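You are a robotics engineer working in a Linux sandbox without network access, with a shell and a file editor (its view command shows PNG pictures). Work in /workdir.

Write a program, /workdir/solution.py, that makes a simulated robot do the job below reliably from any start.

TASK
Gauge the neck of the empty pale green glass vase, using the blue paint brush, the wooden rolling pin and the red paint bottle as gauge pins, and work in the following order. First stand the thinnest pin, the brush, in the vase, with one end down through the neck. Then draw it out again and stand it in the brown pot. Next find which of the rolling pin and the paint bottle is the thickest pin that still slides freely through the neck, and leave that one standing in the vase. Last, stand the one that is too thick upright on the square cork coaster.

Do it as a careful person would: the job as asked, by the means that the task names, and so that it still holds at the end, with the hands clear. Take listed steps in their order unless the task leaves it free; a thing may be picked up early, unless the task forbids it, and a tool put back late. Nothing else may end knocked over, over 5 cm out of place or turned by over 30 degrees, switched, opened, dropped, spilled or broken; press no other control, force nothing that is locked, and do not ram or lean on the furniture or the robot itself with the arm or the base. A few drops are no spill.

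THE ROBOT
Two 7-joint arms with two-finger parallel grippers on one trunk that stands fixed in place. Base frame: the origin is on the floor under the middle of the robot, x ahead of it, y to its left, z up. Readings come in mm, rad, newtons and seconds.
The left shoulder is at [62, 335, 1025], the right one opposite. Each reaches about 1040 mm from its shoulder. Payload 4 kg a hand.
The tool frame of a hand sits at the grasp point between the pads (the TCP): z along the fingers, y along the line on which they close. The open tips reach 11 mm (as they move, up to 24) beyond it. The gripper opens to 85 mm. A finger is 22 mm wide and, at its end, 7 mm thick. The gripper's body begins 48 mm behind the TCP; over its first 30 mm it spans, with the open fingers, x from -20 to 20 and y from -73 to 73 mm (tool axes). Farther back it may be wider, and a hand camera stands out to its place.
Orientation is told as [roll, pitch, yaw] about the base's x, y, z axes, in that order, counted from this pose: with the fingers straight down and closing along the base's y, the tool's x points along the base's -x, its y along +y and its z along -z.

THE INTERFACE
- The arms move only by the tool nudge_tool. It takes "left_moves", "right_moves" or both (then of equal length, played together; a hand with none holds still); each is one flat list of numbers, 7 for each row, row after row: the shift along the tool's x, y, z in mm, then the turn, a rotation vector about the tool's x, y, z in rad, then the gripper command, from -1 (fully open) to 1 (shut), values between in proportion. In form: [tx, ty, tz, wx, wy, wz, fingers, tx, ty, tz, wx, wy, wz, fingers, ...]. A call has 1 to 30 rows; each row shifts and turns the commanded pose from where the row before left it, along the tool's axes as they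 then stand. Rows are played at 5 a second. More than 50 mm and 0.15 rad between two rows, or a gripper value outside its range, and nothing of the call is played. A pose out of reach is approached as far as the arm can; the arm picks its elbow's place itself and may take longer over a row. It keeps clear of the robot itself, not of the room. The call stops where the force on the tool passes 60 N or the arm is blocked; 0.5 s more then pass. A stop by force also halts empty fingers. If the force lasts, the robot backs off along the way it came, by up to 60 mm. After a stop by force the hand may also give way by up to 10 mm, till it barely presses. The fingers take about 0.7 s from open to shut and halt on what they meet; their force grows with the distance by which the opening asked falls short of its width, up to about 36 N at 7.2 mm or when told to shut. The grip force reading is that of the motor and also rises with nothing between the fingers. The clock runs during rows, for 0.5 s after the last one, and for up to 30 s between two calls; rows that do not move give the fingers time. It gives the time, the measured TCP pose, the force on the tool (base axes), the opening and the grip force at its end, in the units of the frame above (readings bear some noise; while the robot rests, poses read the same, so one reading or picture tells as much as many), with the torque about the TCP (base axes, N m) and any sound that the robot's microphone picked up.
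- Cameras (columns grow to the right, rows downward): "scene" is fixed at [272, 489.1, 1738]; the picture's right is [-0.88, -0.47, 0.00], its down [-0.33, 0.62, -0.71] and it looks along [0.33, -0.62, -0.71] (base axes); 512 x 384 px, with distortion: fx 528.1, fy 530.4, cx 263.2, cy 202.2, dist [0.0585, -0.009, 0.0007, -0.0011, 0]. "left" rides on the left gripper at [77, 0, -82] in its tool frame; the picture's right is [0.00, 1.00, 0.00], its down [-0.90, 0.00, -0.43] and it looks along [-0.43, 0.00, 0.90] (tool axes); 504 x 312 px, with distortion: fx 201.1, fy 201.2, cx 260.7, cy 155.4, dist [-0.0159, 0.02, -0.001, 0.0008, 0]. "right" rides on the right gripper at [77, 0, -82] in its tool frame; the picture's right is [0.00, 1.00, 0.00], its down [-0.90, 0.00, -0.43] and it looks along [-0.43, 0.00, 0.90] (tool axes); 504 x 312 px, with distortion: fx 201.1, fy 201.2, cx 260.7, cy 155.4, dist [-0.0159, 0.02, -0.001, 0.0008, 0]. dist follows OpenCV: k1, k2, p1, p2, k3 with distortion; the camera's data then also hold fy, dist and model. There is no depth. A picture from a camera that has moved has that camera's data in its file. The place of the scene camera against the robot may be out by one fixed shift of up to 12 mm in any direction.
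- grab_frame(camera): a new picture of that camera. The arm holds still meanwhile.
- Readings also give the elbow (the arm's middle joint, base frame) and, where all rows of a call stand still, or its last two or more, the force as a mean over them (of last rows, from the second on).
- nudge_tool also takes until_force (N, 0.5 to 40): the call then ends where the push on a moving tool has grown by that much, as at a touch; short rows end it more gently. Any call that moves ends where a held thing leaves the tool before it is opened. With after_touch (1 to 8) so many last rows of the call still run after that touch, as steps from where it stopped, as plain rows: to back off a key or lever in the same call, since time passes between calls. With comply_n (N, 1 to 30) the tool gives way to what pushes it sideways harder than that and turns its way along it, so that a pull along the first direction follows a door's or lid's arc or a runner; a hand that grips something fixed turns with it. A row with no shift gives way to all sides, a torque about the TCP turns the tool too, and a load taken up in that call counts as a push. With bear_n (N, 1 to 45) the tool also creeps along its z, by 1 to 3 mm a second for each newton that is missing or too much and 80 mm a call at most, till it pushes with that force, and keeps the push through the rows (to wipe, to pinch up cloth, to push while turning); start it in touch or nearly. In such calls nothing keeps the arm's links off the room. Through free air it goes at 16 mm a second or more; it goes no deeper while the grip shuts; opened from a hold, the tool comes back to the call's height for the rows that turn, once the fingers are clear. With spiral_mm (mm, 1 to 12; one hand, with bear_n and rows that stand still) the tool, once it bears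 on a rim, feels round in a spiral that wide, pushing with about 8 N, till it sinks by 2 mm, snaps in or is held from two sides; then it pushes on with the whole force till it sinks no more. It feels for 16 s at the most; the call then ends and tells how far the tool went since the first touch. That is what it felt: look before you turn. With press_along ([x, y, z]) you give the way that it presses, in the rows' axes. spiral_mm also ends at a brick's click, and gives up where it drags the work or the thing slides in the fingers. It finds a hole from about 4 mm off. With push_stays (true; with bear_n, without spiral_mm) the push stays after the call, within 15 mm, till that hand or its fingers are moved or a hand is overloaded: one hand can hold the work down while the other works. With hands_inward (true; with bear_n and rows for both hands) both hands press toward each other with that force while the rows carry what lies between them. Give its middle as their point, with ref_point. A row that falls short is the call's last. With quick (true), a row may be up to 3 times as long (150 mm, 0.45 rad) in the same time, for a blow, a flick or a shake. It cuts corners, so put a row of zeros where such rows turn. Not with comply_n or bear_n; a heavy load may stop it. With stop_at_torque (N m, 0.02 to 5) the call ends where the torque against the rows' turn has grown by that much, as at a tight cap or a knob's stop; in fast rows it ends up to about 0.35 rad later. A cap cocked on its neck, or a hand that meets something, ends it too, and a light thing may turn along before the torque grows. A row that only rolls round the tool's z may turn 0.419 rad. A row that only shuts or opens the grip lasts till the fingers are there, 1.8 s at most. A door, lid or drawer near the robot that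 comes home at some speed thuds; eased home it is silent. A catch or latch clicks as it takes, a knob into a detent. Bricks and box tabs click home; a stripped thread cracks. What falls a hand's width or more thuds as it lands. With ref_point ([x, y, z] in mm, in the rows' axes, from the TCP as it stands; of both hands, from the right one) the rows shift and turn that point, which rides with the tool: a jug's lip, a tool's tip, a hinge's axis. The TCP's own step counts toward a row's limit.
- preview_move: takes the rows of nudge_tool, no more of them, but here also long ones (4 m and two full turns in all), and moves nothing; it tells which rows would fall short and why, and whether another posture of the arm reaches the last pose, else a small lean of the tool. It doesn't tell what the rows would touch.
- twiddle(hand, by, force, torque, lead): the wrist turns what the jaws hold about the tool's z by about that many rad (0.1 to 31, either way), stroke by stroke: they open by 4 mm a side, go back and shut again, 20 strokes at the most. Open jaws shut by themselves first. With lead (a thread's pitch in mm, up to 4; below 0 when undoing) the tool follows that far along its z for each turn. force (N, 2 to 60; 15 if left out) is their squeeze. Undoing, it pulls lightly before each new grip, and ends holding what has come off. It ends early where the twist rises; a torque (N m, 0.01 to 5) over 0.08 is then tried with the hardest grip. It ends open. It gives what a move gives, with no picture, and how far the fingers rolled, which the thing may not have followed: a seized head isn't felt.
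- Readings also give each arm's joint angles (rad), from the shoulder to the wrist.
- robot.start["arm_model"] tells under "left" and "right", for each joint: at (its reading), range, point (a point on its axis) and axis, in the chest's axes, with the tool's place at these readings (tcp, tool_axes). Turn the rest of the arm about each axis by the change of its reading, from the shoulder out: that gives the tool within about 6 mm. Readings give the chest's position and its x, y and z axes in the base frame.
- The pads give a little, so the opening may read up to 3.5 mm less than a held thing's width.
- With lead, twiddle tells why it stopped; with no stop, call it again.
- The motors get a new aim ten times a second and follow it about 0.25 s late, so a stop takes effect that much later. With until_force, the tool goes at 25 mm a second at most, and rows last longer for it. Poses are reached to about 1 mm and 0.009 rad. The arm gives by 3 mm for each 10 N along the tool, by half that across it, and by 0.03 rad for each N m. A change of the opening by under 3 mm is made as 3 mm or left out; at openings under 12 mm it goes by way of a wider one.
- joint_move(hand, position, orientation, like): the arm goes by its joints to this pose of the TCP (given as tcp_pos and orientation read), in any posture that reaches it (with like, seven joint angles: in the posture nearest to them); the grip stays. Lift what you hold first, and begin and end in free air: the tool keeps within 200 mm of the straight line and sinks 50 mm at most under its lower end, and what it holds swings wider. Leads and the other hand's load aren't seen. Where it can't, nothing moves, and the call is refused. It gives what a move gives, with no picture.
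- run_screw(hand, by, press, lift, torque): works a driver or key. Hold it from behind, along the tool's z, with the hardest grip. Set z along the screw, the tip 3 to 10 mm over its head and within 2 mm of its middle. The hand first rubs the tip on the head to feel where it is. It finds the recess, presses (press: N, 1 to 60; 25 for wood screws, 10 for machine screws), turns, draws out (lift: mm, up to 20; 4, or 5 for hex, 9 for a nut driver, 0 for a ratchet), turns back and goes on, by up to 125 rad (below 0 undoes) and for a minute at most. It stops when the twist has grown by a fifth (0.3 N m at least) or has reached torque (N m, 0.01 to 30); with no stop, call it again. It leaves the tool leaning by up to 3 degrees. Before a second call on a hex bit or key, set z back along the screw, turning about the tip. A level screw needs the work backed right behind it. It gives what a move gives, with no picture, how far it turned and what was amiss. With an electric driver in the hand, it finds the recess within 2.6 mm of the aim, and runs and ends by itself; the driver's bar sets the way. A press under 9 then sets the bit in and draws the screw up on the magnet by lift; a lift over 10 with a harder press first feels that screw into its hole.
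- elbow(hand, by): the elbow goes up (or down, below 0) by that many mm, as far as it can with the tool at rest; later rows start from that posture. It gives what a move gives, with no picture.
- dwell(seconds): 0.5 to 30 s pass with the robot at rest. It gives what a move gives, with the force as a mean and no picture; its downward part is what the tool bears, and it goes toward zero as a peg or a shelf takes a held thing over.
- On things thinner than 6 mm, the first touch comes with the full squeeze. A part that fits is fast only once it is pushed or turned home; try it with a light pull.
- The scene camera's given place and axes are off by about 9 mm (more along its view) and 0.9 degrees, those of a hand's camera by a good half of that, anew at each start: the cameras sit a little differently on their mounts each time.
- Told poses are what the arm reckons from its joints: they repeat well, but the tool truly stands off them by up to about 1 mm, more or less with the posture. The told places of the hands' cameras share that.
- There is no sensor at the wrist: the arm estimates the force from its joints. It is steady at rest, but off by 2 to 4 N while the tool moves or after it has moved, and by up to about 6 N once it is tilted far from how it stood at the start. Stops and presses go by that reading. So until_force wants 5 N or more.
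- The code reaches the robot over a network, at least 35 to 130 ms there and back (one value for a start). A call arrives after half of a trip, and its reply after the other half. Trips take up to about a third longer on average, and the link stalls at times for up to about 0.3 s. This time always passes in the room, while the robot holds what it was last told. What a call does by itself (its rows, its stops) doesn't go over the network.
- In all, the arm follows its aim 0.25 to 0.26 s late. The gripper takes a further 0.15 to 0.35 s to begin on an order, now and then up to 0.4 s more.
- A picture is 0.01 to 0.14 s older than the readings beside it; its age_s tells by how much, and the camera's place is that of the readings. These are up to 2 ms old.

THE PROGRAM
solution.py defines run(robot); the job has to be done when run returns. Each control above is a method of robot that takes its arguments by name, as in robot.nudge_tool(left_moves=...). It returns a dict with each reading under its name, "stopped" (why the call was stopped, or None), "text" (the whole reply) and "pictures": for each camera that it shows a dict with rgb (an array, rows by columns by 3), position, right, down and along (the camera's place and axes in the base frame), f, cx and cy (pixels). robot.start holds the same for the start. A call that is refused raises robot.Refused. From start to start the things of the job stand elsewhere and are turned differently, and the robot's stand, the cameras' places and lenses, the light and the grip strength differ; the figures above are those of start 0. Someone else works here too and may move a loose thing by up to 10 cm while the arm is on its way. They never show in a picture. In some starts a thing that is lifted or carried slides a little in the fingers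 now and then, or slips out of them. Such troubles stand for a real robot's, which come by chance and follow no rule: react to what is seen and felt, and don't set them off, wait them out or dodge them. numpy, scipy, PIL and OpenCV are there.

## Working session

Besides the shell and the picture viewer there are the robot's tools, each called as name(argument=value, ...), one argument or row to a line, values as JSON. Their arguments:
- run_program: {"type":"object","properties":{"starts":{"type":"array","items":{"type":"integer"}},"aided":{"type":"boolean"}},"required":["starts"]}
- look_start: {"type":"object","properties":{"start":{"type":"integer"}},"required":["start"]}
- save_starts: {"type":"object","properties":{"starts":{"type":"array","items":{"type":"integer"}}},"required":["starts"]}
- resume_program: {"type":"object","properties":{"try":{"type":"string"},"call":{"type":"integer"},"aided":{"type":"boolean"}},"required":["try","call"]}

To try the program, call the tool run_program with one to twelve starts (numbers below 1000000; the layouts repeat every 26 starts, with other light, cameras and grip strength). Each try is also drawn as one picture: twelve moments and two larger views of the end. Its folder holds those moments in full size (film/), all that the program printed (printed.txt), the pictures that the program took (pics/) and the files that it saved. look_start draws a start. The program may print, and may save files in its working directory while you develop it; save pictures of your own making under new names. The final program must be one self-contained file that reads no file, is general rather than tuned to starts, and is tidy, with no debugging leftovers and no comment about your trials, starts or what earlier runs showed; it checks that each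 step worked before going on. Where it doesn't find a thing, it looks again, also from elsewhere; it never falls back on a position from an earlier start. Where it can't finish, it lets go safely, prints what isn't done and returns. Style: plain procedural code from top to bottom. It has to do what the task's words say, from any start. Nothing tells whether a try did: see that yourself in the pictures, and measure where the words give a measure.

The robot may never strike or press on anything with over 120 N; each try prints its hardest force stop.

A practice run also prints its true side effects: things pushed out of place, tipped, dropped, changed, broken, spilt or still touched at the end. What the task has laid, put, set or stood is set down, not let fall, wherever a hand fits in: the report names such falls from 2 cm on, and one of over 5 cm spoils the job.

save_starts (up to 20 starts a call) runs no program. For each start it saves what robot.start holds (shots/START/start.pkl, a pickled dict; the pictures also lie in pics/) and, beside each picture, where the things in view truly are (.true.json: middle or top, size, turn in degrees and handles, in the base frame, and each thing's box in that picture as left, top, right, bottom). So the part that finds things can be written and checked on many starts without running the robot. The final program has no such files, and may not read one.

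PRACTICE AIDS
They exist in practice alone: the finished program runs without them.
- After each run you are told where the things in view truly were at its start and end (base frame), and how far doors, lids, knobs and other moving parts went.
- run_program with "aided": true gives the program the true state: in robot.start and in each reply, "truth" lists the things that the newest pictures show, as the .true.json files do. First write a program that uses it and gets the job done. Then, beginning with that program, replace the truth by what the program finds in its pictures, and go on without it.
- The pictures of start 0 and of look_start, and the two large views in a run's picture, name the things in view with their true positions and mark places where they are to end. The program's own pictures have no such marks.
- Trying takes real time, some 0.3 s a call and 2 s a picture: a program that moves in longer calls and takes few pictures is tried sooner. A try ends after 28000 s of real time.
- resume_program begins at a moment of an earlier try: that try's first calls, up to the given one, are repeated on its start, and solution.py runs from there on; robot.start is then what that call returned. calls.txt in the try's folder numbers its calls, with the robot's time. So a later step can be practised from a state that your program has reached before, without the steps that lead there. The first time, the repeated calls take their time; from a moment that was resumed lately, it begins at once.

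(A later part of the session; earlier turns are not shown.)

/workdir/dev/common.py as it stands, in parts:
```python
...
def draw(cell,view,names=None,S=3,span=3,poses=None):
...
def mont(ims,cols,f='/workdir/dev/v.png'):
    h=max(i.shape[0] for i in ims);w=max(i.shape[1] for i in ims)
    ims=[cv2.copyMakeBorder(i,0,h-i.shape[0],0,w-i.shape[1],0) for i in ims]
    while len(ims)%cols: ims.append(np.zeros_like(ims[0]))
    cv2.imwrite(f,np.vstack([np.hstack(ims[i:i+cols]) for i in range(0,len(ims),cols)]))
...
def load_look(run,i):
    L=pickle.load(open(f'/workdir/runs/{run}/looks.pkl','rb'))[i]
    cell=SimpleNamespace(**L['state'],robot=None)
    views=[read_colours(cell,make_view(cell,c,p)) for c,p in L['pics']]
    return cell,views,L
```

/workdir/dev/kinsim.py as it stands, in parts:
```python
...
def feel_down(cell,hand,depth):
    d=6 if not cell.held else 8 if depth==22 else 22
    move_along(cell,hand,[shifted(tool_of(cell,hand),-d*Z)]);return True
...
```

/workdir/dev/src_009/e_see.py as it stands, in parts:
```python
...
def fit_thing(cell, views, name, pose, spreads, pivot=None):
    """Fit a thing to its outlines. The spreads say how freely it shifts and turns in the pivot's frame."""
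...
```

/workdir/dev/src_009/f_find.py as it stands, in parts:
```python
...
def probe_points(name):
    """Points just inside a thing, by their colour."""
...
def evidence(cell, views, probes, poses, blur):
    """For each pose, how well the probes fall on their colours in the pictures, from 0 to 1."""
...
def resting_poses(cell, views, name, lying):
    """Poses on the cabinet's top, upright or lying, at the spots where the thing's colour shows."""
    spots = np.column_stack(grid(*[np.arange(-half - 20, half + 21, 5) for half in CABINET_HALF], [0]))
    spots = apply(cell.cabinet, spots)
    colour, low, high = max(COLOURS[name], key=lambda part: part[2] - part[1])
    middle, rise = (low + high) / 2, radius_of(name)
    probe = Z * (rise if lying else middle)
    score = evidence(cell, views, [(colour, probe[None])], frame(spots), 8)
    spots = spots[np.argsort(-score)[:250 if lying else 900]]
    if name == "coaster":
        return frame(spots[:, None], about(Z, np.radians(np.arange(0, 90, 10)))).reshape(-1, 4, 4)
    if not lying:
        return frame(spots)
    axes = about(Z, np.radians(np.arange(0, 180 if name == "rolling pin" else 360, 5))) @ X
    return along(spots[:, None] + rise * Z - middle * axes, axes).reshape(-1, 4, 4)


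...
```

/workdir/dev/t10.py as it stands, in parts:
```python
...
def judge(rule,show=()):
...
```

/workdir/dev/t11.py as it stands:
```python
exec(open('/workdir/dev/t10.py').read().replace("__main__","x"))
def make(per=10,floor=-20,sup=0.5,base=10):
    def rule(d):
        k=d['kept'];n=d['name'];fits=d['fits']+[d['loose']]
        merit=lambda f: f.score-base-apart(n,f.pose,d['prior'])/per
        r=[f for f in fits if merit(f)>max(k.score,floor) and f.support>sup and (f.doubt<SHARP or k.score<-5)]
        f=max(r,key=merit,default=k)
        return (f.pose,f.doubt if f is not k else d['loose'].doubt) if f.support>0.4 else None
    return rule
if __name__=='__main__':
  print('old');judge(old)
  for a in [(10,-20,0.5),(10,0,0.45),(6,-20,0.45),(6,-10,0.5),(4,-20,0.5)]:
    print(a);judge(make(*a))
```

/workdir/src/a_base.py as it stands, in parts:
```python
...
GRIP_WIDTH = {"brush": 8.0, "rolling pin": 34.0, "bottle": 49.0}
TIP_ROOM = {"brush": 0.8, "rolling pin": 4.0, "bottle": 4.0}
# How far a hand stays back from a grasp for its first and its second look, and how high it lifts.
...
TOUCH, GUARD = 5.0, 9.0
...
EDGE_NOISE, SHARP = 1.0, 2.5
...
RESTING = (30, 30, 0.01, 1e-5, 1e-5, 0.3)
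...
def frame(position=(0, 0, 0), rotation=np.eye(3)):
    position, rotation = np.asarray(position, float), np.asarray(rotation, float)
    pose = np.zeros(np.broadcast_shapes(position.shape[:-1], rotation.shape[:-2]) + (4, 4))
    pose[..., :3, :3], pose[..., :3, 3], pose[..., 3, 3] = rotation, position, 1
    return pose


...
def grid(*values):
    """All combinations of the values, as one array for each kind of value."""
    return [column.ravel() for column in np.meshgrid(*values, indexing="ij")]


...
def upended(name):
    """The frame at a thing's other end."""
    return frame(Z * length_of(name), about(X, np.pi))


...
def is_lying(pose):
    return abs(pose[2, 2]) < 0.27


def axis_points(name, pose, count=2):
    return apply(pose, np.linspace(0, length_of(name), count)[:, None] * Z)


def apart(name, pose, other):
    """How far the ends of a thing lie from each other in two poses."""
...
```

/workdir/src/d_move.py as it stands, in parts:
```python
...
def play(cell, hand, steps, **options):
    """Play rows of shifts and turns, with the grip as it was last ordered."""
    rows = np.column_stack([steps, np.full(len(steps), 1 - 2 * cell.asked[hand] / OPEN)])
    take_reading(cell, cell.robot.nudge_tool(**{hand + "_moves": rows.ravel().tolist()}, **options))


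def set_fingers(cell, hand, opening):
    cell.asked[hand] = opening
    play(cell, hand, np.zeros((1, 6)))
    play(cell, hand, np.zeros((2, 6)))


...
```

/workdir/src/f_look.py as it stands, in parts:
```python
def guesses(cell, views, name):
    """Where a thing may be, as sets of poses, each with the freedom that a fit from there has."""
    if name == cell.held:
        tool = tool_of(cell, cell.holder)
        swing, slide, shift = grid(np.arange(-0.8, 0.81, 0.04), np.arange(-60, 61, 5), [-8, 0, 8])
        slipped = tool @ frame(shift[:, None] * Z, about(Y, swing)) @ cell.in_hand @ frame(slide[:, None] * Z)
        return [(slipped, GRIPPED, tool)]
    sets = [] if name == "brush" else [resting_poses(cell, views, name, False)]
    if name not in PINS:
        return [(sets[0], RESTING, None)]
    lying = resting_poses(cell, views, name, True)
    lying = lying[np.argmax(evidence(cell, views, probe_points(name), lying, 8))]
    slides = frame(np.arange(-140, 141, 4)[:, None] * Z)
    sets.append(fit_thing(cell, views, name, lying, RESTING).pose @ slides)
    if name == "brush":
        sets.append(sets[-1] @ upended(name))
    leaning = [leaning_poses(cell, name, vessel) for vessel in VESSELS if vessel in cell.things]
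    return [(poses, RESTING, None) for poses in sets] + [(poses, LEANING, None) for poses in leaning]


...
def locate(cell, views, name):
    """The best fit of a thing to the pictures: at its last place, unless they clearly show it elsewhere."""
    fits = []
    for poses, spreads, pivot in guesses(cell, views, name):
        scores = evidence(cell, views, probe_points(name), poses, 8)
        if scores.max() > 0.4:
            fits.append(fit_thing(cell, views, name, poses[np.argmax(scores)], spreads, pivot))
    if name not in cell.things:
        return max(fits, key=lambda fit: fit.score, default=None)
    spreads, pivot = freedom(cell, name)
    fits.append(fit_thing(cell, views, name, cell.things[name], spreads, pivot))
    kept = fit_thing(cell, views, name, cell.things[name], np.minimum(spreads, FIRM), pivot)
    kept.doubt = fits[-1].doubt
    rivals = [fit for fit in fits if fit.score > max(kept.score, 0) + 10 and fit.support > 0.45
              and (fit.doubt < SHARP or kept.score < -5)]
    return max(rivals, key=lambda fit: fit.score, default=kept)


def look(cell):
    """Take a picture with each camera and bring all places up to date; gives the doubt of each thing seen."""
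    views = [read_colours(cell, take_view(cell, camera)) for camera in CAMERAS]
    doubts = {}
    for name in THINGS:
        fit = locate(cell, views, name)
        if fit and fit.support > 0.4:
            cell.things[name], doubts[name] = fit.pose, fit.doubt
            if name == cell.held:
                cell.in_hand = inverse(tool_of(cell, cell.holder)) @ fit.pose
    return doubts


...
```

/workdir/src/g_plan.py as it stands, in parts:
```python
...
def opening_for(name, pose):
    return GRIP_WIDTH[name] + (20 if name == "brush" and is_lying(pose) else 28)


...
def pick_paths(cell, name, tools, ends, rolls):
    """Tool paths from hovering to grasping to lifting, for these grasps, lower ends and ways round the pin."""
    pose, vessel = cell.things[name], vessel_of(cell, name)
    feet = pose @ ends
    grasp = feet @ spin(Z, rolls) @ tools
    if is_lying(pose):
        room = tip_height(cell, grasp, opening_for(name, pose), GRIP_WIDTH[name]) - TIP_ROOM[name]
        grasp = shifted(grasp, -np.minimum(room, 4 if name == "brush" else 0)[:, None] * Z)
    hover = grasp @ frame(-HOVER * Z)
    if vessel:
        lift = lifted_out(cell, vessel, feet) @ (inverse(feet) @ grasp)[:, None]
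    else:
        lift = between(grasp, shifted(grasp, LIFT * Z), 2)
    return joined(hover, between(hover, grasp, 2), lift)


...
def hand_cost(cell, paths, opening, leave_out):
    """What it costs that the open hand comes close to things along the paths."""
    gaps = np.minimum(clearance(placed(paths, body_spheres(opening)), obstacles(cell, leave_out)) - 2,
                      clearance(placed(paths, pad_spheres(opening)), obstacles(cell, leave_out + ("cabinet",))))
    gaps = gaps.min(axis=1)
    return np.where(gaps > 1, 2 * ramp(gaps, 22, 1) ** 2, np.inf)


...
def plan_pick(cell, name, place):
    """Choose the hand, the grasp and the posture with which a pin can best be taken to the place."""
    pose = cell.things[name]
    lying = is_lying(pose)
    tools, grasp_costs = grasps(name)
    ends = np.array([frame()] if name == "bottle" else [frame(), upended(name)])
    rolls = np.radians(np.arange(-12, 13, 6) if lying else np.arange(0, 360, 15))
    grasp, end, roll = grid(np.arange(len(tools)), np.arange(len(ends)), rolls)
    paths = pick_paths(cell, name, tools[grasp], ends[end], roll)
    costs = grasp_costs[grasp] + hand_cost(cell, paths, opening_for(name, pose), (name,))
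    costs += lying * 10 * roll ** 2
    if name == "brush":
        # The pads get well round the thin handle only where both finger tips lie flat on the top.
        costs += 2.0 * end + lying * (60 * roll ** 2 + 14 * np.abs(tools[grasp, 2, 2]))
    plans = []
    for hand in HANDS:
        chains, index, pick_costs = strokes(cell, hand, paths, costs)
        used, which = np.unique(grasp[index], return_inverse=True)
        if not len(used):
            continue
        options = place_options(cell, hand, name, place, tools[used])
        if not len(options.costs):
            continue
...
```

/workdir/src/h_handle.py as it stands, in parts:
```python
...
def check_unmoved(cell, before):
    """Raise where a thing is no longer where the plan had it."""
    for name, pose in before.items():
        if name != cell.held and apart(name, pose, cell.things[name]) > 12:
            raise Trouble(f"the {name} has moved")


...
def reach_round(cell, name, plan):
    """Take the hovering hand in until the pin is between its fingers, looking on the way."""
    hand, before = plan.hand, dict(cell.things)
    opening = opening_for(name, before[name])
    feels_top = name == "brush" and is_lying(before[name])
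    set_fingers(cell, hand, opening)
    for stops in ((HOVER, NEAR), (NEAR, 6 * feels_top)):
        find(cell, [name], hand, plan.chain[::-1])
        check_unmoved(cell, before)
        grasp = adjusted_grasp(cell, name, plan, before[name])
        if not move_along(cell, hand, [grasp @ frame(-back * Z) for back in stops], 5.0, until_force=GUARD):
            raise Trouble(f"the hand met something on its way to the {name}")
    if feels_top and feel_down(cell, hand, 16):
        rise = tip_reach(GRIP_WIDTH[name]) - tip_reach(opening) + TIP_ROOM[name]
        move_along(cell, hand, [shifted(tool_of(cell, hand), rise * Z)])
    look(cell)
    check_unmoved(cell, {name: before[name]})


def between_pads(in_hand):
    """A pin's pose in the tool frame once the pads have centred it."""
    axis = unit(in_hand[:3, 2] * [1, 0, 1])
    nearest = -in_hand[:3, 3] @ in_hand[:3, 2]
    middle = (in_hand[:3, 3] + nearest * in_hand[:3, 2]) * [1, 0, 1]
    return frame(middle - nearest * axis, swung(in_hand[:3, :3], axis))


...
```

```bash
cd /workdir; cat > dev/t12.py <<'E'
exec(open('/workdir/dev/t11.py').read().replace("__name__=='__main__'","0"))
judge(make(6,-20,0.45),[('axial','WRONG'),('axial','stale'),('any','WRONG'),('real','unseen'),('real','ok')])
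E
python dev/t12.py | cut -c1-220;  grep -v 'EXTRA\|TEXT' runs/012_start11/trace.txt | grep 'LOOK\|^!  stand\|plan ' | head -30| sed 's/LOOK \([0-9]*\) .*| bru/LOOK \1 bru/' | cut -c1-260
```

```text
start0 27 brush any WRONG off39 K s0.45 c34 d1.2 e39 L s0.47 c41 d5.6 e37 G s0.77 c91 d2.1 e263 | s0.79 c98 d2.2 e260 | s0.89 c118 d5.1 e228
start0 34 brush any WRONG off30 K s0.00 c-74 d1.5 e30 L s0.20 c-28 d7.8 e48 G s0.67 c42 d1.6 e235 | s0.60 c38 d1.6 e263 | s0.71 c30 d6.2 e227
start1 16 brush real ok off15 K s0.68 c108 d0.7 e3 L s0.80 c149 d0.8 e0 G s0.28 c-12 d1.7 e243 | s0.36 c6 d1.4 e214 | s0.82 c154 d0.8 e0
start1 32 rolling pin real ok off29 K s0.16 c-94 d0.7 e28 L s0.16 c-90 d0.7 e28 G s0.12 c-48 d0.7 e265 | s0.97 c356 d0.5 e0 | s0.05 c-79 d4.5 e337
start1 49 pot real unseen off403 K s0.26 c-14 d0.8 e403 L s0.26 c-14 d1.1 e403 G s0.37 c4 d1.4 e140
start1 50 pot real unseen off403 K s0.31 c-4 d0.8 e403 L s0.32 c-2 d1.2 e403 G s0.35 c2 d1.3 e379
start1 51 pot real unseen off403 K s0.38 c6 d0.8 e403 L s0.38 c6 d1.2 e402 G s0.45 c12 d1.1 e380
start1 52 pot real unseen off403 K s0.26 c-14 d0.5 e402 L s0.29 c-9 d0.7 e402 G s0.21 c-26 d0.9 e377
start1 53 pot real unseen off403 K s0.26 c-16 d0.5 e402 L s0.28 c-12 d0.6 e401 G s0.22 c-25 d0.9 e377
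start1 54 pot real unseen off403 K s0.30 c-6 d0.6 e402 L s0.29 c-8 d0.6 e402 G s0.30 c-4 d2.0 e184
start1 55 pot real unseen off403 K s0.31 c-4 d0.5 e402 L s0.33 c-2 d0.6 e402 G s0.30 c-4 d2.0 e185
start1 56 pot real unseen off403 K s0.28 c-10 d0.5 e402 L s0.30 c-6 d0.6 e402 G s0.30 c-4 d2.0 e184
start1 57 pot real unseen off403 K s0.28 c-12 d0.5 e402 L s0.28 c-10 d0.6 e402 G s0.30 c-4 d2.0 e184
start1 58 pot real unseen off403 K s0.29 c-8 d0.5 e402 L s0.29 c-8 d0.6 e402 G s0.30 c-4 d2.0 e184
start1 59 pot real unseen off403 K s0.39 c10 d0.5 e402 L s0.38 c9 d0.6 e402 G s0.30 c-4 d2.0 e185
start1 61 pot real unseen off403 K s0.24 c-16 d0.8 e403 L s0.24 c-16 d1.0 e403 G s0.30 c-4 d2.0 e184
start1 62 pot real unseen off403 K s0.36 c4 d0.8 e403 L s0.36 c4 d1.0 e403 G s0.30 c-4 d2.0 e184
start1 62 brush any WRONG off63 K s0.00 c-34 d1.5 e63 L s0.00 c-34 d10.0 e63 G s0.61 c29 d1.6 e238 | s0.76 c48 d1.6 e225 | s0.73 c43 d3.3 e215
start1 63 pot real unseen off403 K s0.38 c6 d0.8 e403 L s0.38 c6 d1.0 e403 G s0.30 c-4 d2.0 e184
start1 64 pot real unseen off403 K s0.27 c-12 d0.6 e403 L s0.28 c-11 d0.6 e404 G s0.30 c-4 d2.0 e184
start1 64 brush any WRONG off56 K s0.00 c-48 d1.5 e56 L s0.00 c-48 d10.0 e56 G s0.60 c30 d1.7 e239 | s0.76 c48 d1.6 e225 | s0.75 c46 d6.1 e232
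start1 65 pot real unseen off403 K s0.27 c-14 d0.6 e403 L s0.27 c-12 d0.6 e403 G s0.30 c-4 d2.0 e184
start1 66 pot real unseen off403 K s0.31 c-4 d0.5 e403 L s0.32 c-2 d0.6 e403 G s0.30 c-4 d1.9 e228
start1 66 brush real unseen off230 K s0.33 c1 d1.3 e231 L s0.35 c2 d8.0 e232 G s0.10 c-9 d39.6 e514 | s0.00 c-1 d42.6 e414 | s0.00 c0 d10.0 e287 | s0.45 c10 d7.8 e3
start1 67 pot real unseen off403 K s0.35 c2 d0.5 e403 L s0.35 c2 d0.5 e403 G s0.24 c-8 d2.1 e230
start1 68 pot real unseen off403 K s0.38 c7 d0.5 e403 L s0.38 c7 d0.5 e403 G s0.21 c-10 d2.7 e227
start1 69 pot real unseen off403 K s0.32 c-2 d0.8 e403 L s0.31 c-4 d1.2 e403 G s0.33 c-0 d1.7 e233
start1 69 brush real unseen off231 K s0.05 c-7 d1.5 e231 L s0.07 c-7 d41.9 e233 G s0.12 c2 d44.2 e438 | s0.00 c-2 d43.9 e659 | s0.10 c0 d7.6 e334 | s0.15 c2 d8.2 e62
start1 70 pot real unseen off403 K s0.35 c3 d0.7 e403 L s0.35 c3 d1.0 e403 G s0.33 c-0 d1.7 e232
start1 70 brush real unseen off231 K s0.05 c-7 d1.5 e231 L s0.07 c-7 d41.8 e233 G s0.14 c-28 d29.4 e651 | s0.12 c2 d7.6 e334 | s0.15 c2 d8.7 e63
start1 71 pot real unseen off403 K s0.38 c6 d0.7 e403 L s0.38 c6 d1.0 e403 G s0.33 c-0 d1.7 e232
start1 71 brush real unseen off231 K s0.07 c-6 d1.5 e231 L s0.07 c-7 d41.8 e233 G s0.23 c-6 d29.1 e515 | s0.00 c-0 d39.2 e480 | s0.15 c4 d7.6 e334 | s0.10 c0 d8.3 e62
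start1 72 pot real unseen off403 K s0.33 c-0 d0.5 e403 L s0.33 c-0 d0.5 e403 G s0.33 c-0 d1.7 e233
start1 72 brush real unseen off231 K s0.05 c-7 d1.5 e231 L s0.07 c-7 d41.9 e233 G s0.30 c-2 d35.0 e298 | s0.00 c0 d45.5 e239 | s0.07 c0 d7.6 e336 | s0.15 c2 d8.2 e62
start1 73 pot real unseen off403 K s0.33 c-0 d0.5 e403 L s0.33 c-0 d0.5 e403 G s0.32 c-1 d1.7 e232
start1 73 brush real unseen off231 K s0.03 c-8 d1.5 e231 L s0.07 c-7 d41.8 e233 G s0.23 c-8 d36.3 e298 | s0.00 c0 d45.2 e248 | s0.07 c-0 d7.6 e336 | s0.12 c1 d8.3 e62
start1 74 pot real ok off403 K s0.33 c-0 d0.5 e402 L s0.35 c2 d0.6 e402 G s0.85 c80 d0.6 e0
start1 76 brush real ok off237 K s0.03 c-100 d1.5 e237 L s0.22 c-37 d1.4 e236 G s0.20 c-38 d2.0 e237 | s0.24 c-25 d2.2 e235 | s0.77 c142 d1.3 e0
start10 7 rolling pin axial stale off58 K s0.61 c64 d0.8 e58 L s0.61 c64 d1.0 e58 G s0.04 c-50 d23.4 e406 | s0.19 c-64 d1.5 e172 | s0.07 c-36 d7.8 e396
start10 8 brush real ok off12 K s0.58 c100 d0.9 e11 L s0.79 c188 d0.7 e0 G s0.10 c-10 d43.6 e516 | s0.00 c-2 d44.6 e416 | s0.79 c188 d0.7 e0 | s0.00 c-11 d10.0 e385
start10 21 bottle real ok off65 K s0.07 c-36 d0.9 e65 L s0.20 c-18 d0.9 e66 G s0.54 c27 d0.7 e0 | s0.23 c-9 d15.1 e184 | s0.00 c-2 d8.0 e432
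start10 45 rolling pin any WRONG off18 K s0.66 c70 d1.6 e17 L s0.94 c129 d1.8 e36 G s0.70 c78 d0.6 e6 | s0.31 c-4 d1.7 e424 | s0.70 c76 d6.9 e5 | s0.04 c-48 d11.8 e254
start10 47 rolling pin any WRONG off22 K s0.66 c72 d1.6 e21 L s0.93 c126 d1.8 e37 G s0.70 c77 d0.6 e6 | s0.44 c13 d2.1 e427 | s0.70 c77 d6.6 e4 | s0.05 c-34 d11.7 e265
start11 5 brush real ok off81 K s0.00 c-136 d1.4 e81 L s0.05 c-118 d1.2 e81 G s0.66 c138 d0.5 e0 | s0.39 c23 d0.8 e298
start11 9 brush real ok off56 K s0.16 c-54 d1.0 e56 L s0.21 c-46 d5.5 e67 G s0.92 c172 d0.4 e0 | s0.59 c65 d0.7 e279 | s0.00 c-4 d9.5 e493
start11 12 brush real ok off60 K s0.00 c-67 d1.4 e60 L s0.00 c-67 d39.1 e60 G s0.81 c78 d0.6 e0 | s0.56 c34 d0.9 e278 | s0.00 c-2 d10.0 e494
start11 21 brush real ok off13 K s0.96 c234 d0.4 e0 L s0.96 c230 d0.4 e1 G s0.97 c235 d0.5 e1 | s0.54 c80 d1.1 e273 | s0.03 c-7 d9.7 e532
start11 24 brush axial WRONG off62 K s0.36 c4 d1.1 e62 L s0.53 c37 d1.2 e18 G s0.30 c4 d14.9 e263 | s0.00 c-5 d49.0 e153 | s0.00 c-3 d10.0 e562
start2 12 rolling pin axial stale off76 K s0.66 c71 d1.0 e76 L s0.71 c84 d2.2 e66 G s0.07 c-42 d19.2 e321 | s0.74 c96 d3.2 e19 | s0.12 c-24 d8.0 e469
start2 33 brush any WRONG off34 K s0.02 c-86 d1.5 e34 L s0.04 c-87 d7.7 e40 G s0.33 c-1 d2.3 e262 | s0.37 c8 d3.7 e300 | s0.57 c50 d2.3 e242
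start2 44 brush any WRONG off26 K s0.21 c-40 d1.3 e27 L s0.47 c35 d1.9 e30 G s0.27 c-25 d1.8 e261 | s0.29 c-18 d2.5 e283 | s0.61 c78 d2.5 e242
start3 5 brush real ok off28 K s0.25 c-33 d0.6 e28 L s0.27 c-26 d0.5 e28 G s0.96 c242 d0.4 e0 | s0.64 c119 d0.9 e277 | s0.00 c-17 d10.0 e566
start3 14 rolling pin any WRONG off94 K s0.01 c-142 d1.6 e94 L s0.05 c-123 d6.4 e96 G s0.08 c-62 d0.9 e455 | s0.80 c122 d2.0 e31 | s0.08 c-61 d5.5 e425
start3 14 rolling pin axial WRONG off68 K s0.53 c72 d1.1 e68 L s0.58 c88 d1.5 e55 G s0.08 c-62 d0.9 e455 | s0.80 c122 d2.0 e31 | s0.08 c-61 d5.5 e425
start3 15 rolling pin axial WRONG off96 K s0.58 c38 d1.1 e96 L s0.54 c32 d1.6 e99 G s0.10 c-58 d0.9 e455 | s0.82 c94 d1.7 e39 | s0.05 c-68 d7.3 e442
start3 16 rolling pin axial stale off49 K s0.51 c43 d1.1 e49 L s0.50 c42 d2.2 e48 G s0.09 c-58 d1.2 e455 | s0.08 c-68 d2.4 e408 | s0.07 c-62 d5.5 e425
start3 27 rolling pin axial stale off54 K s0.63 c50 d1.2 e53 L s0.68 c60 d1.9 e44 G s0.06 c-56 d2.2 e444 | s0.23 c-26 d3.3 e483 | s0.14 c-68 d2.7 e324 | s0.07 c-56 d3.2 e466
start4 18 rolling pin axial WRONG off34 K s0.59 c94 d1.0 e34 L s0.64 c110 d1.8 e16 G s0.13 c-82 d0.5 e264 | s0.15 c-76 d2.1 e211 | s0.00 c-1 d11.7 e366
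start4 19 rolling pin axial stale off77 K s0.56 c51 d0.8 e77 L s0.57 c52 d1.0 e81 G s0.14 c-70 d0.5 e264 | s0.21 c-46 d1.7 e216 | s0.00 c-1 d11.7 e366
start4 20 rolling pin axial stale off40 K s0.56 c78 d1.0 e40 L s0.58 c82 d2.2 e31 G s0.14 c-65 d0.5 e264 | s0.18 c-50 d3.1 e220 | s0.00 c-1 d11.7 e366
start4 21 rolling pin axial stale off53 K s0.57 c109 d0.9 e52 L s0.58 c110 d1.6 e47 G s0.15 c-28 d26.4 e507 | s0.11 c-96 d29.3 e176 | s0.06 c-62 d5.5 e305
start4 23 rolling pin axial WRONG off84 K s0.48 c70 d1.0 e84 L s0.56 c106 d2.4 e59 G s0.21 c-16 d16.0 e503 | s0.11 c-108 d1.6 e106 | s0.19 c-47 d4.8 e291
start4 30 brush any WRONG off43 K s0.00 c-52 d1.5 e43 L s0.00 c-52 d9.7 e43 G s0.87 c54 d1.9 e250 | s0.62 c22 d4.4 e275 | s0.16 c-22 d6.7 e125 | s0.40 c9 d5.2 e152
start4 31 brush any WRONG off50 K s0.01 c-50 d1.5 e50 L s0.06 c-42 d7.8 e56 G s0.78 c50 d1.9 e250 | s0.53 c21 d2.9 e238 | s0.14 c-28 d7.0 e125 | s0.42 c11 d5.5 e153
start4 41 rolling pin real ok off13 K s0.81 c140 d1.1 e9 L s0.82 c142 d2.2 e5 G s0.77 c128 d0.7 e9 | s0.38 c10 d2.0 e272 | s0.84 c152 d1.6 e0 | s0.11 c-24 d11.3 e126
start5 27 brush any WRONG off39 K s0.00 c-20 d1.5 e39 L s0.00 c-20 d9.6 e39 G s0.83 c56 d1.5 e296 | s1.00 c57 d2.0 e258 | s0.45 c9 d7.6 e230
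start5 29 brush any WRONG off94 K s0.00 c-90 d1.5 e94 L s0.00 c-90 d9.6 e94 G s0.56 c50 d1.6 e258 | s0.51 c39 d1.5 e296 | s0.95 c76 d2.4 e17
start5 30 brush any WRONG off43 K s0.01 c-64 d1.5 e43 L s0.08 c-50 d7.2 e49 G s0.57 c52 d1.6 e258 | s0.50 c38 d1.5 e296 | s0.94 c74 d2.3 e17
start5 31 brush any WRONG off50 K s0.02 c-95 d1.5 e50 L s0.04 c-88 d7.5 e54 G s0.14 c-30 d28.0 e404 | s0.97 c86 d2.1 e14
start6 20 rolling pin any WRONG off59 K s0.01 c-104 d1.4 e59 L s0.05 c-92 d4.3 e81 G s0.21 c-54 d1.1 e279 | s0.79 c136 d1.1 e11
start6 20 rolling pin axial WRONG off41 K s0.69 c92 d0.9 e40 L s0.74 c114 d1.3 e23 G s0.21 c-54 d1.1 e279 | s0.79 c136 d1.1 e11
start6 35 rolling pin real ok off55 K s0.01 c-169 d1.4 e55 L s0.05 c-138 d5.0 e96 G s0.39 c14 d0.9 e264 | s0.96 c346 d0.3 e0
start6 38 rolling pin any WRONG off60 K s0.78 c152 d0.8 e59 L s0.81 c163 d1.3 e51 G s0.30 c-12 d0.6 e265 | s0.88 c209 d0.7 e10 | s0.26 c-4 d8.3 e338
start6 38 rolling pin axial WRONG off53 K s0.81 c161 d0.8 e53 L s0.82 c170 d1.3 e41 G s0.30 c-12 d0.6 e265 | s0.88 c209 d0.7 e10 | s0.26 c-4 d8.3 e338
start7 4 brush real ok off96 K s0.00 c-76 d1.4 e96 L s0.15 c-42 d2.7 e103 G s0.91 c148 d0.5 e0 | s0.57 c64 d1.8 e236 | s0.03 c-36 d9.0 e369
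start8 5 rolling pin any WRONG off74 K s0.04 c-58 d1.4 e75 L s0.08 c-56 d2.4 e57 G s0.06 c-56 d3.4 e266 | s0.88 c102 d1.9 e17 | s0.16 c-35 d6.1 e361
start8 6 rolling pin any WRONG off42 K s0.03 c-58 d1.5 e42 L s0.05 c-55 d40.9 e42 G s0.05 c-63 d3.5 e268 | s0.90 c104 d1.8 e17 | s0.18 c-32 d5.9 e359
start8 31 vase any WRONG off61 K s0.03 c-16 d1.2 e61 L s0.30 c2 d2.0 e12 G s0.53 c16 d2.1 e12
start8 44 coaster any WRONG off40 K s0.01 c-36 d1.2 e40 L s0.33 c0 d4.3 e26 G s0.45 c13 d1.6 e31
true {'ok': 2819, 'ok~': 230, 'unseen': 160}
real {'WRONG~': 1, 'ok': 14, 'ok~': 1, 'stale': 9, 'stale~': 7, 'unseen': 30}
any {'WRONG': 21, 'WRONG~': 104, 'ok': 2668, 'ok~': 75, 'stale~': 15, 'unseen': 326}
axial {'WRONG': 7, 'ok': 506, 'stale': 7, 'stale~': 4, 'unseen': 2}
LOOK 0 bru [1,-1,0] s0.86 d0.6 t90/0
LOOK 1 bru [1,-1,0] s0.85 d0.6 t90/0
  plan right c2.9 h172 dip-0 dn e0 r6
LOOK 2 bru [0,-1,0] s0.93 d0.4 t90/0
LOOK 3 bru [-1,-1,0] s0.90 d0.5 t90/0
LOOK 4 bru [0,-1,0] s0.87 d0.6 t90/0
!  stand the brush slipped out of the fingers
LOOK 5 bru [0,-1,1] s0.67 d0.5 t90/30
  plan right c3.7 h174 dip7 dn e0 r0
LOOK 6 bru [-1,-1,1] s0.92 d0.4 t90/30
LOOK 7 bru [-1,-1,1] s0.94 d0.5 t90/30
LOOK 8 bru [-1,-1,1] s0.92 d0.5 t90/30
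!  stand the brush slipped out of the fingers
LOOK 9 bru [-1,-2,1] s0.92 d0.4 t90/30
  plan right c3.3 h174 dip7 up e0 r0
LOOK 10 bru [1,-2,1] s0.94 d0.4 t90/30
LOOK 11 bru [-49,-2,1] s0.49 d0.7 t90/30
LOOK 12 bru [0,0,1] s0.81 d0.6 t90/30
!  stand the brush has moved
LOOK 13 bru [0,-1,1] s0.94 d0.4 t90/30
  plan right c8.8 h174 dip7 up e0 r12
LOOK 14 bru [0,-1,1] s0.98 d0.4 t90/30
LOOK 15 bru [0,-1,1] s0.97 d0.3 t90/30
LOOK 16 bru [0,-1,1] s0.93 d0.3 t90/30
!  stand the fingers did not close on the brush
LOOK 17 bru [0,0,1] s0.97 d0.4 t90/30
  plan right c13.4 h179 dip30 up e0 r12
LOOK 18 bru [0,-1,1] s0.96 d0.4 t90/30
LOOK 19 bru [0,-1,1] s0.95 d0.4 t90/30
LOOK 20 bru [1,0,1] s0.90 d0.4 t90/30
```

```bash
cd /workdir; python - <<'P'
s=open('src/f_look.py').read()
old=s[s.index("    lying = resting_poses(cell, views, name, True)\n"):s.index("    leaning = [leaning_poses")]
new='''    lying = resting_poses(cell, views, name, True)
    lines = [lying[np.argmax(evidence(cell, views, probe_points(name), lying, 8))]]
    if name in cell.things and abs(cell.things[name][2, 3] - lines[0][2, 3]) < 3 and is_lying(cell.things[name]):
        lines.append(cell.things[name])
    slides = frame(np.arange(-140, 141, 4)[:, None] * Z)
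    sets += [fit_thing(cell, views, name, line, RESTING).pose @ slides for line in lines]
    if name == "brush":
        sets.append(sets[0] @ upended(name))
'''
s=s.replace(old,new)
old=s[s.index("    rivals = [fit for fit"):s.index("def look(cell)")]
new='''    for fit in fits:
        fit.score -= 10 + apart(name, fit.pose, kept.pose) / 6
    rivals = [fit for fit in fits if fit.score > max(kept.score, -20) and fit.support > 0.45
              and (fit.doubt < SHARP or kept.score < -5)]
    return max(rivals, key=lambda fit: fit.score, default=kept)


'''
s=s.replace(old,new)
open('src/f_look.py','w').write(s)
s=open('src/f_find.py').read()
s=s.replace("np.arange(-half - 20, half + 21, 5)","np.arange(-half, half + 1, 5)")
s=s.replace("    spots = spots[np.argsort(-score)[:250 if lying else 900]]\n","""    spots = spots[np.argsort(-score)[:900:3 if lying else 1]]
""")
open('src/f_find.py','w').write(s)
P
time python dev/t9.py $(cd runs; ls -d 012_*) >/dev/null; sed -i "s/,('real','unseen'),('real','ok')//" dev/t12.py; python dev/t12.py | cut -c1-220
cat > dev/t8.py <<'E'
exec(open('/workdir/dev/common.py').read())
ims=[]
cell,views,L=load_look('012_start11',11);n='brush'
print(L['truth'][n],axis_points(n,cell.things[n],3)[1])
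for poses,spreads,pivot in guesses(cell,views,n):
    sc=evidence(cell,views,probe_points(n),poses,8)
    f=fit_thing(cell,views,n,poses[np.argmax(sc)],spreads,pivot);print(sc.max(),f.support,f.score,f.doubt,axis_points(n,f.pose,3)[1])
f=locate(cell,views,n);cell.things[n]=f.pose;print(f.support,f.score,f.doubt,axis_points(n,f.pose,3)[1])
for v in views: ims.append(cv2.resize(draw(cell,v,[n],S=2),None,fx=0.66,fy=0.66,interpolation=cv2.INTER_AREA))
mont(ims,3)
E
python dev/t8.py
```

```text
start0 27 brush any WRONG off39 K s0.45 c34 d1.2 e39 L s0.47 c41 d5.6 e37 G s0.77 c91 d2.1 e263 | s0.79 c98 d2.2 e260 | s0.89 c118 d5.1 e228
start0 34 brush any WRONG off30 K s0.00 c-74 d1.5 e30 L s0.20 c-28 d7.8 e48 G s0.68 c43 d1.6 e235 | s0.59 c38 d1.5 e263 | s0.71 c30 d6.2 e227
start1 62 brush any WRONG off63 K s0.00 c-34 d1.5 e63 L s0.00 c-34 d10.0 e63 G s0.61 c29 d1.6 e238 | s0.76 c48 d1.6 e225 | s0.73 c43 d3.3 e215
start1 64 brush any WRONG off56 K s0.00 c-48 d1.5 e56 L s0.00 c-48 d10.0 e56 G s0.60 c32 d1.5 e240 | s0.76 c48 d1.6 e225 | s0.75 c46 d6.1 e232
start10 45 rolling pin any WRONG off18 K s0.66 c70 d1.6 e17 L s0.94 c129 d1.8 e36 G s0.70 c78 d0.6 e6 | s0.46 c18 d2.4 e303 | s0.70 c76 d6.9 e5 | s0.04 c-48 d11.8 e254
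start10 47 rolling pin any WRONG off22 K s0.66 c72 d1.6 e21 L s0.93 c126 d1.8 e37 G s0.70 c77 d0.6 e6 | s0.30 c-4 d4.0 e426 | s0.70 c77 d6.6 e4 | s0.05 c-34 d11.7 e265
start2 12 rolling pin axial stale off76 K s0.66 c71 d1.0 e76 L s0.71 c84 d2.2 e66 G s0.10 c-30 d4.6 e303 | s0.73 c94 d3.2 e21 | s0.73 c94 d3.2 e21 | s0.12 c-24 d8.0 e469
start2 33 brush any WRONG off34 K s0.02 c-86 d1.5 e34 L s0.04 c-87 d7.7 e40 G s0.35 c4 d1.6 e263 | s0.37 c8 d3.5 e295 | s0.57 c50 d2.3 e242
start2 44 brush any WRONG off26 K s0.21 c-40 d1.3 e27 L s0.47 c35 d1.9 e30 G s0.27 c-25 d1.8 e261 | s0.29 c-18 d2.5 e283 | s0.61 c78 d2.5 e242
start3 11 rolling pin any WRONG off19 K s0.56 c46 d1.2 e16 L s0.61 c56 d29.7 e16 G s0.06 c-76 d1.4 e471 | s0.74 c64 d2.0 e29 | s0.75 c66 d2.0 e29 | s0.07 c-68 d3.2 e479
start3 14 rolling pin any WRONG off94 K s0.01 c-142 d1.6 e94 L s0.05 c-123 d6.4 e96 G s0.07 c-64 d1.5 e470 | s0.80 c122 d1.9 e31 | s0.80 c122 d1.9 e32 | s0.08 c-61 d5.5 e425
start3 14 rolling pin axial WRONG off68 K s0.53 c72 d1.1 e68 L s0.58 c88 d1.5 e55 G s0.07 c-64 d1.5 e470 | s0.80 c122 d1.9 e31 | s0.80 c122 d1.9 e32 | s0.08 c-61 d5.5 e425
start3 15 rolling pin axial WRONG off96 K s0.58 c38 d1.1 e96 L s0.54 c32 d1.6 e99 G s0.07 c-66 d1.5 e471 | s0.80 c94 d2.0 e32 | s0.80 c92 d1.7 e39 | s0.05 c-68 d7.3 e442
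start4 30 brush any WRONG off43 K s0.00 c-52 d1.5 e43 L s0.00 c-52 d9.7 e43 G s0.87 c54 d1.9 e250 | s0.62 c22 d4.4 e275 | s0.16 c-22 d6.7 e125 | s0.40 c9 d5.2 e152
start4 31 brush any WRONG off50 K s0.01 c-50 d1.5 e50 L s0.06 c-42 d7.8 e56 G s0.78 c50 d1.9 e250 | s0.53 c21 d2.9 e238 | s0.14 c-28 d7.0 e125 | s0.42 c11 d5.5 e153
start5 27 brush any WRONG off39 K s0.00 c-20 d1.5 e39 L s0.00 c-20 d9.6 e39 G s1.00 c57 d2.0 e258 | s0.84 c57 d1.5 e296 | s0.45 c9 d7.6 e230
start5 29 brush any WRONG off94 K s0.00 c-90 d1.5 e94 L s0.00 c-90 d9.6 e94 G s0.95 c76 d2.4 e17
start5 30 brush any WRONG off43 K s0.01 c-64 d1.5 e43 L s0.08 c-50 d7.2 e49 G s0.94 c74 d2.3 e17
start5 31 brush any WRONG off50 K s0.02 c-95 d1.5 e50 L s0.04 c-88 d7.5 e54 G s0.00 c-23 d39.7 e461 | s0.97 c86 d2.1 e14
start6 19 rolling pin any WRONG off85 K s0.01 c-134 d1.4 e85 L s0.01 c-132 d41.8 e81 G s0.22 c-58 d1.4 e275 | s0.83 c188 d1.1 e10 | s0.83 c188 d1.1 e10
start6 19 rolling pin axial WRONG off78 K s0.59 c118 d0.9 e78 L s0.63 c136 d2.0 e58 G s0.22 c-58 d1.4 e275 | s0.83 c188 d1.1 e10 | s0.83 c188 d1.1 e10
start6 38 rolling pin any WRONG off60 K s0.78 c152 d0.8 e59 L s0.81 c163 d1.3 e51 G s0.30 c-12 d0.6 e265 | s0.88 c209 d0.7 e10 | s0.87 c206 d0.7 e10 | s0.26 c-4 d8.3 e338
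start6 38 rolling pin axial WRONG off53 K s0.81 c161 d0.8 e53 L s0.82 c170 d1.3 e41 G s0.30 c-12 d0.6 e265 | s0.88 c209 d0.7 e10 | s0.87 c206 d0.7 e10 | s0.26 c-4 d8.3 e338
start8 5 rolling pin any WRONG off74 K s0.04 c-58 d1.4 e75 L s0.08 c-56 d2.4 e57 G s0.06 c-56 d3.4 e266 | s0.88 c102 d1.9 e17 | s0.89 c103 d1.9 e17 | s0.16 c-35 d6.1 e361
start8 6 rolling pin any WRONG off42 K s0.03 c-58 d1.5 e42 L s0.05 c-55 d40.9 e42 G s0.05 c-63 d3.5 e268 | s0.90 c104 d1.8 e17 | s0.90 c104 d1.8 e17 | s0.18 c-32 d5.9 e359
start8 31 vase any WRONG off61 K s0.03 c-16 d1.2 e61 L s0.30 c2 d2.0 e12 G s0.53 c16 d2.1 e12
start8 44 coaster any WRONG off40 K s0.01 c-36 d1.2 e40 L s0.33 c0 d4.3 e26 G s0.45 c13 d1.6 e31
true {'ok': 2819, 'ok~': 230, 'unseen': 160}
real {'WRONG~': 1, 'ok': 15, 'ok~': 1, 'stale': 9, 'stale~': 7, 'unseen': 29}
any {'WRONG': 22, 'WRONG~': 102, 'ok': 2710, 'ok~': 74, 'stale~': 14, 'unseen': 287}
axial {'WRONG': 4, 'ok': 516, 'stale': 1, 'stale~': 4, 'unseen': 1}
{'name': 'paint brush', 'centre': [778.0, -90.0, 933.0], 'size': [230.0, 8.0, 9.0], 'yaw': -132.0, 'tilt': 30, 'foot_top_z': [927.0, 940.0]} [728.88 -92.54 933.64]
0.7532410203552222 0.3057324840764331 -6.5 0.8553541389783523 [777.47 -39.35 933.64]
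0.602947910565934 0.44155844155844154 25.0 1.6744327348896992 [736.41 -84.31 933.64]
0.6545620096801967 0.44871794871794873 27.0 1.1891404721794268 [734.5  -86.33 933.64]
0.23656470324995832 0.06666666666666667 -18.0 8.0349376577712 [ 571.43  144.97 1047.12]
0.7272727271625344 0.0 -2.5 10.023421270493422 [ 431.37    8.07 1045.32]
0.49382716049382713 39.0 0.6889375949216755 [729.01 -92.21 933.64]
real	3m35.525s
user	6m42.971s
sys	0m14.372s
```

View /workdir/dev/v.png

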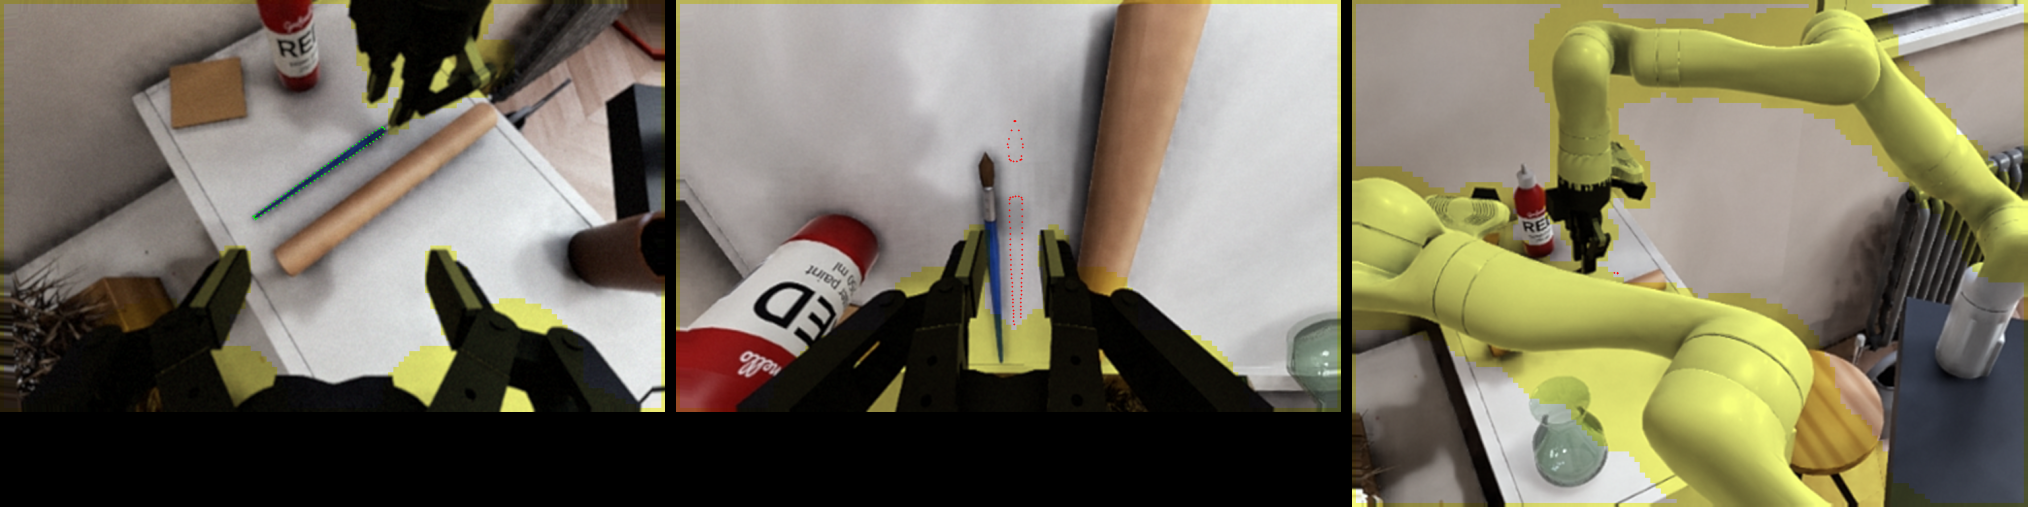

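```bash
cd /workdir; python - <<'P'
s=open('src/h_handle.py').read()
old=s[s.index("    if feels_top and feel_down"):s.index("def between_pads")]
new='''    if feels_top:
        feel_down(cell, hand, 16)
    look(cell)
    check_unmoved(cell, {name: before[name]})
    if feels_top:
        # The pads catch the thin handle below its middle only while their tips bear on the top.
        set_fingers(cell, hand, GRIP_WIDTH[name] + 7)
        play(cell, hand, np.zeros((4, 6)), bear_n=TOUCH + 1)


'''
open('src/h_handle.py','w').write(s.replace(old,new))
s=open('src/g_plan.py').read()
s=s.replace("""-np.minimum(room, 4 if name == "brush" else 0)[:, None] * Z)""","""-np.minimum(room, 0)[:, None] * Z)""")
old=s[s.index("    rolls = np.radians(np.arange(-12"):s.index("    plans = []")]
new='''    rolls = np.radians(np.arange(-18, 19, 6) if lying else np.arange(0, 360, 15))
    grasp, end, roll = grid(np.arange(len(tools)), np.arange(len(ends)), rolls)
    paths = pick_paths(cell, name, tools[grasp], ends[end], roll)
    costs = grasp_costs[grasp] + hand_cost(cell, paths, opening_for(name, pose), (name,))
    costs += lying * 10 * roll ** 2
    if name == "brush":
        # A hand rolled round the thin handle lifts one finger tip off it, unless the tips stand on their corners.
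        dipped = np.abs(tools[grasp, 2, 2])
        costs += 2.0 * end + lying * (2 * dipped + np.where(dipped > 0.2, 40, 100) * roll ** 2)
'''
open('src/g_plan.py','w').write(s.replace(old,new))
s=open('src/a_base.py').read()
s=s.replace('TIP_ROOM = {"brush": 0.8,','TIP_ROOM = {"brush": 0.0,')
open('src/a_base.py','w').write(s)
P
for s in $(seq 0 11); do echo "== $s: $(grep Mishap runs/012_start$s/printed.txt | sed 's/Mishap: the//' | tr '\n' ';' | cut -c1-220)"; done; grep -h 'left the' runs/01[012]_*/trace.txt | cut -c1-130; cat dev/kinsim.py
```

```text
== 0: 
== 1:  rolling pin slipped out of the fingers.; pot has moved.; bottle does not stand at the coaster.; rolling pin has moved.; brush has moved.; bottle does not stand at the coaster.; bottle does not stand at the coaster.; pot
== 2: 
== 3:  brush slipped out of the fingers.;
== 4:  rolling pin has moved.;
== 5: 
== 6:  rolling pin slipped out of the fingers.;
== 7:  brush has moved.; fingers did not close on the brush.; fingers did not close on the brush.; fingers did not close on the brush.; fingers did not close on the brush.; fingers did not close on the brush.; fingers did not 
== 8: 
== 9: 
== 10:  bottle slipped out of the fingers.;
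== 11:  brush slipped out of the fingers.; brush slipped out of the fingers.; brush has moved.; fingers did not close on the brush.; fingers did not close on the brush.; fingers did not close on the brush.; fingers did not clos
  #228 t321 nudge r n15 uf13.0 [ 619.  -138.1  989.2] F [ 1.1  1.8 -1.7] w 0.0 18.8 q [ 0.3  0.5  0.   1.3 -0.2  1.  -2.6] stopped
  #166 t250 nudge r n14 uf13.0 [ 713.6 -245.  1094. ] F [3.6 2.1 1.2] w 38.1 0.0 q [ 0.6  0.6  0.   1.7  1.7  1.  -2.3] stopped in
  #73 t117 joint r n0 ufNone [ 679.2 -110.3 1028.3] F [-0.2  0.  -0.1] w 0.0 17.3 q [ 0.3  0.9 -0.   0.5 -0.   1.7  0.4] stopped (
  #104 t161 nudge r n14 uf13.0 [ 686.5 -128.2 1011.4] F [-0.1  0.5  0.4] w 0.0 17.7 q [ 0.3  0.8 -0.   0.7 -0.1  1.5  0.5] stopped
  #63 t95 nudge r n14 uf13.0 [ 638.8 -121.8  982. ] F [-1.5  0.2  0.1] w 0.0 17.8 q [ 0.3  0.8 -0.   0.9  0.   1.5  2. ] stopped i
  #240 t323 nudge r n14 uf13.0 [ 715.5  -59.5 1012.1] F [ 0.6 -1.4  0.6] w 10.5 2.2 q [ 0.4  0.8 -0.   0.8 -0.   1.3  0.4] stopped
# kinematic dry run of the planner: no vision, no physics
exec(open('/workdir/dev/common.py').read())
cabs=pickle.load(open('dev/cabs.pkl','rb'))
class Fake:
    class Refused(Exception): pass
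    def __init__(s,cell): s.c=cell;s.log=[];s.minmin=1e3
    def put(s,h,q):
        T=forward(s.c.arms[h],q[None])[0][0];r=dict(s.c.reading,stopped=None)
        with warnings.catch_warnings(action='ignore'): r[h+'_orientation']=Rotation.from_matrix(T[:3,:3]@FINGERS_DOWN).as_euler('xyz')
        r[h+'_tcp_pos']=T[:3,3];r[h+'_joint angles']=q;return r
    def joint_move(s,hand,position,orientation,like):
        c=s.c;Q=np.linspace(joints_of(c,hand),like,12)
        if c.held and c.holder==hand: s.log+=list(axis_points(c.held,forward(c.arms[hand],Q)[0]@c.in_hand,3)[:,1])
        return s.put(hand,np.array(like))
    def nudge_tool(s,until_force=None,**kw):
        (k,rows),=kw.items();h=k[:-6];c=s.c;T=tool_of(c,h);q=joints_of(c,h)
        for r in np.reshape(rows,(-1,7)):
            T=T@frame(r[:3],turn(r[3:6]));q=track(c.arms[h],q[None],T[None])[0][0]
        out=s.put(h,q);w=c.asked[h]
        out[h+'_grip_width']=w if w>0 else GRIP_WIDTH[c.want];return out
def look(cell): return {n:0.5 for n in THINGS}
def feel_down(cell,hand,depth):
    d=6 if not cell.held else 8 if depth==22 else 22
    move_along(cell,hand,[shifted(tool_of(cell,hand),-d*Z)]);return True
_pick,_carry=pick,carry
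def pick(cell,name,place): cell.want=name;_pick(cell,name,place)
def carry(cell,place):
    cell.robot.log=[];r=_carry(cell,place);P=np.array(cell.robot.log)
    if len(P):
        L=apply(inverse(cell.cabinet),P);ins=(CABINET_HALF-np.abs(L[:,:2])).min(1)
        cell.out.append(f"{cell.held[:3]}>{place[:3]} up{L[:,2].max()-max(L[0,2],L[-1,2]):.0f} in{ins.min():.0f}({min(ins[0],ins[-1]):.0f}) len{np.linalg.norm(np.diff(P,axis=0),axis=1).sum():.0f}")
    return r
def perturb(c,rng):
    for _ in range(200):
        n=rng.choice(THINGS);p=c.things[n];mid=axis_points(n,p,3)[1]
        d=rng.uniform(40,100)*about(Z,rng.uniform(0,6.3))@X
        q=frame(mid+d,about(Z,rng.uniform(-.55,.55)))@frame(-mid)@p
        S=thing_spheres(n,q) if n!='coaster' else np.array([[*q[:3,3],55]])
        if clearance(S,obstacles(c,('cabinet',n)))>12 and (np.abs(apply(inverse(c.cabinet),S[:,:3])[:,:2])+S[:,3:]<CABINET_HALF-5).all():
            c.things[n]=q;return n
if __name__=='__main__':
  for s in map(int,sys.argv[1:]):
    c=shot_cell(s%26);c.cabinet=cabs[s%26];c.robot=Fake(c);c.out=[];t=time.time();c.reading['stopped']=None
    moved=perturb(c,np.random.default_rng(s)) if s>=26 else ''
    c.bottle_spot=c.things['bottle'][:3,3]
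    print=lambda *a: c.out.append(a[0]) if 'Mis' in a[0] else None
    for h in HANDS:
        tool=tool_of(c,h);move_along(c,h,[shifted(tool,(1200-tool[2,3])*Z)])
    ok=all(insist(c,*st) for st in [(withdraw,),(stand,'brush','vase'),(stand,'brush','pot'),(try_bottle,),(stand,'bottle','top'),(stand,'rolling pin','vase'),(stand,'bottle','coaster'),(check_result,)])
    del print
    print(s,moved,'OK' if ok else 'FAIL','%.0fs'%(time.time()-t),' | '.join(c.out),flush=True)
```

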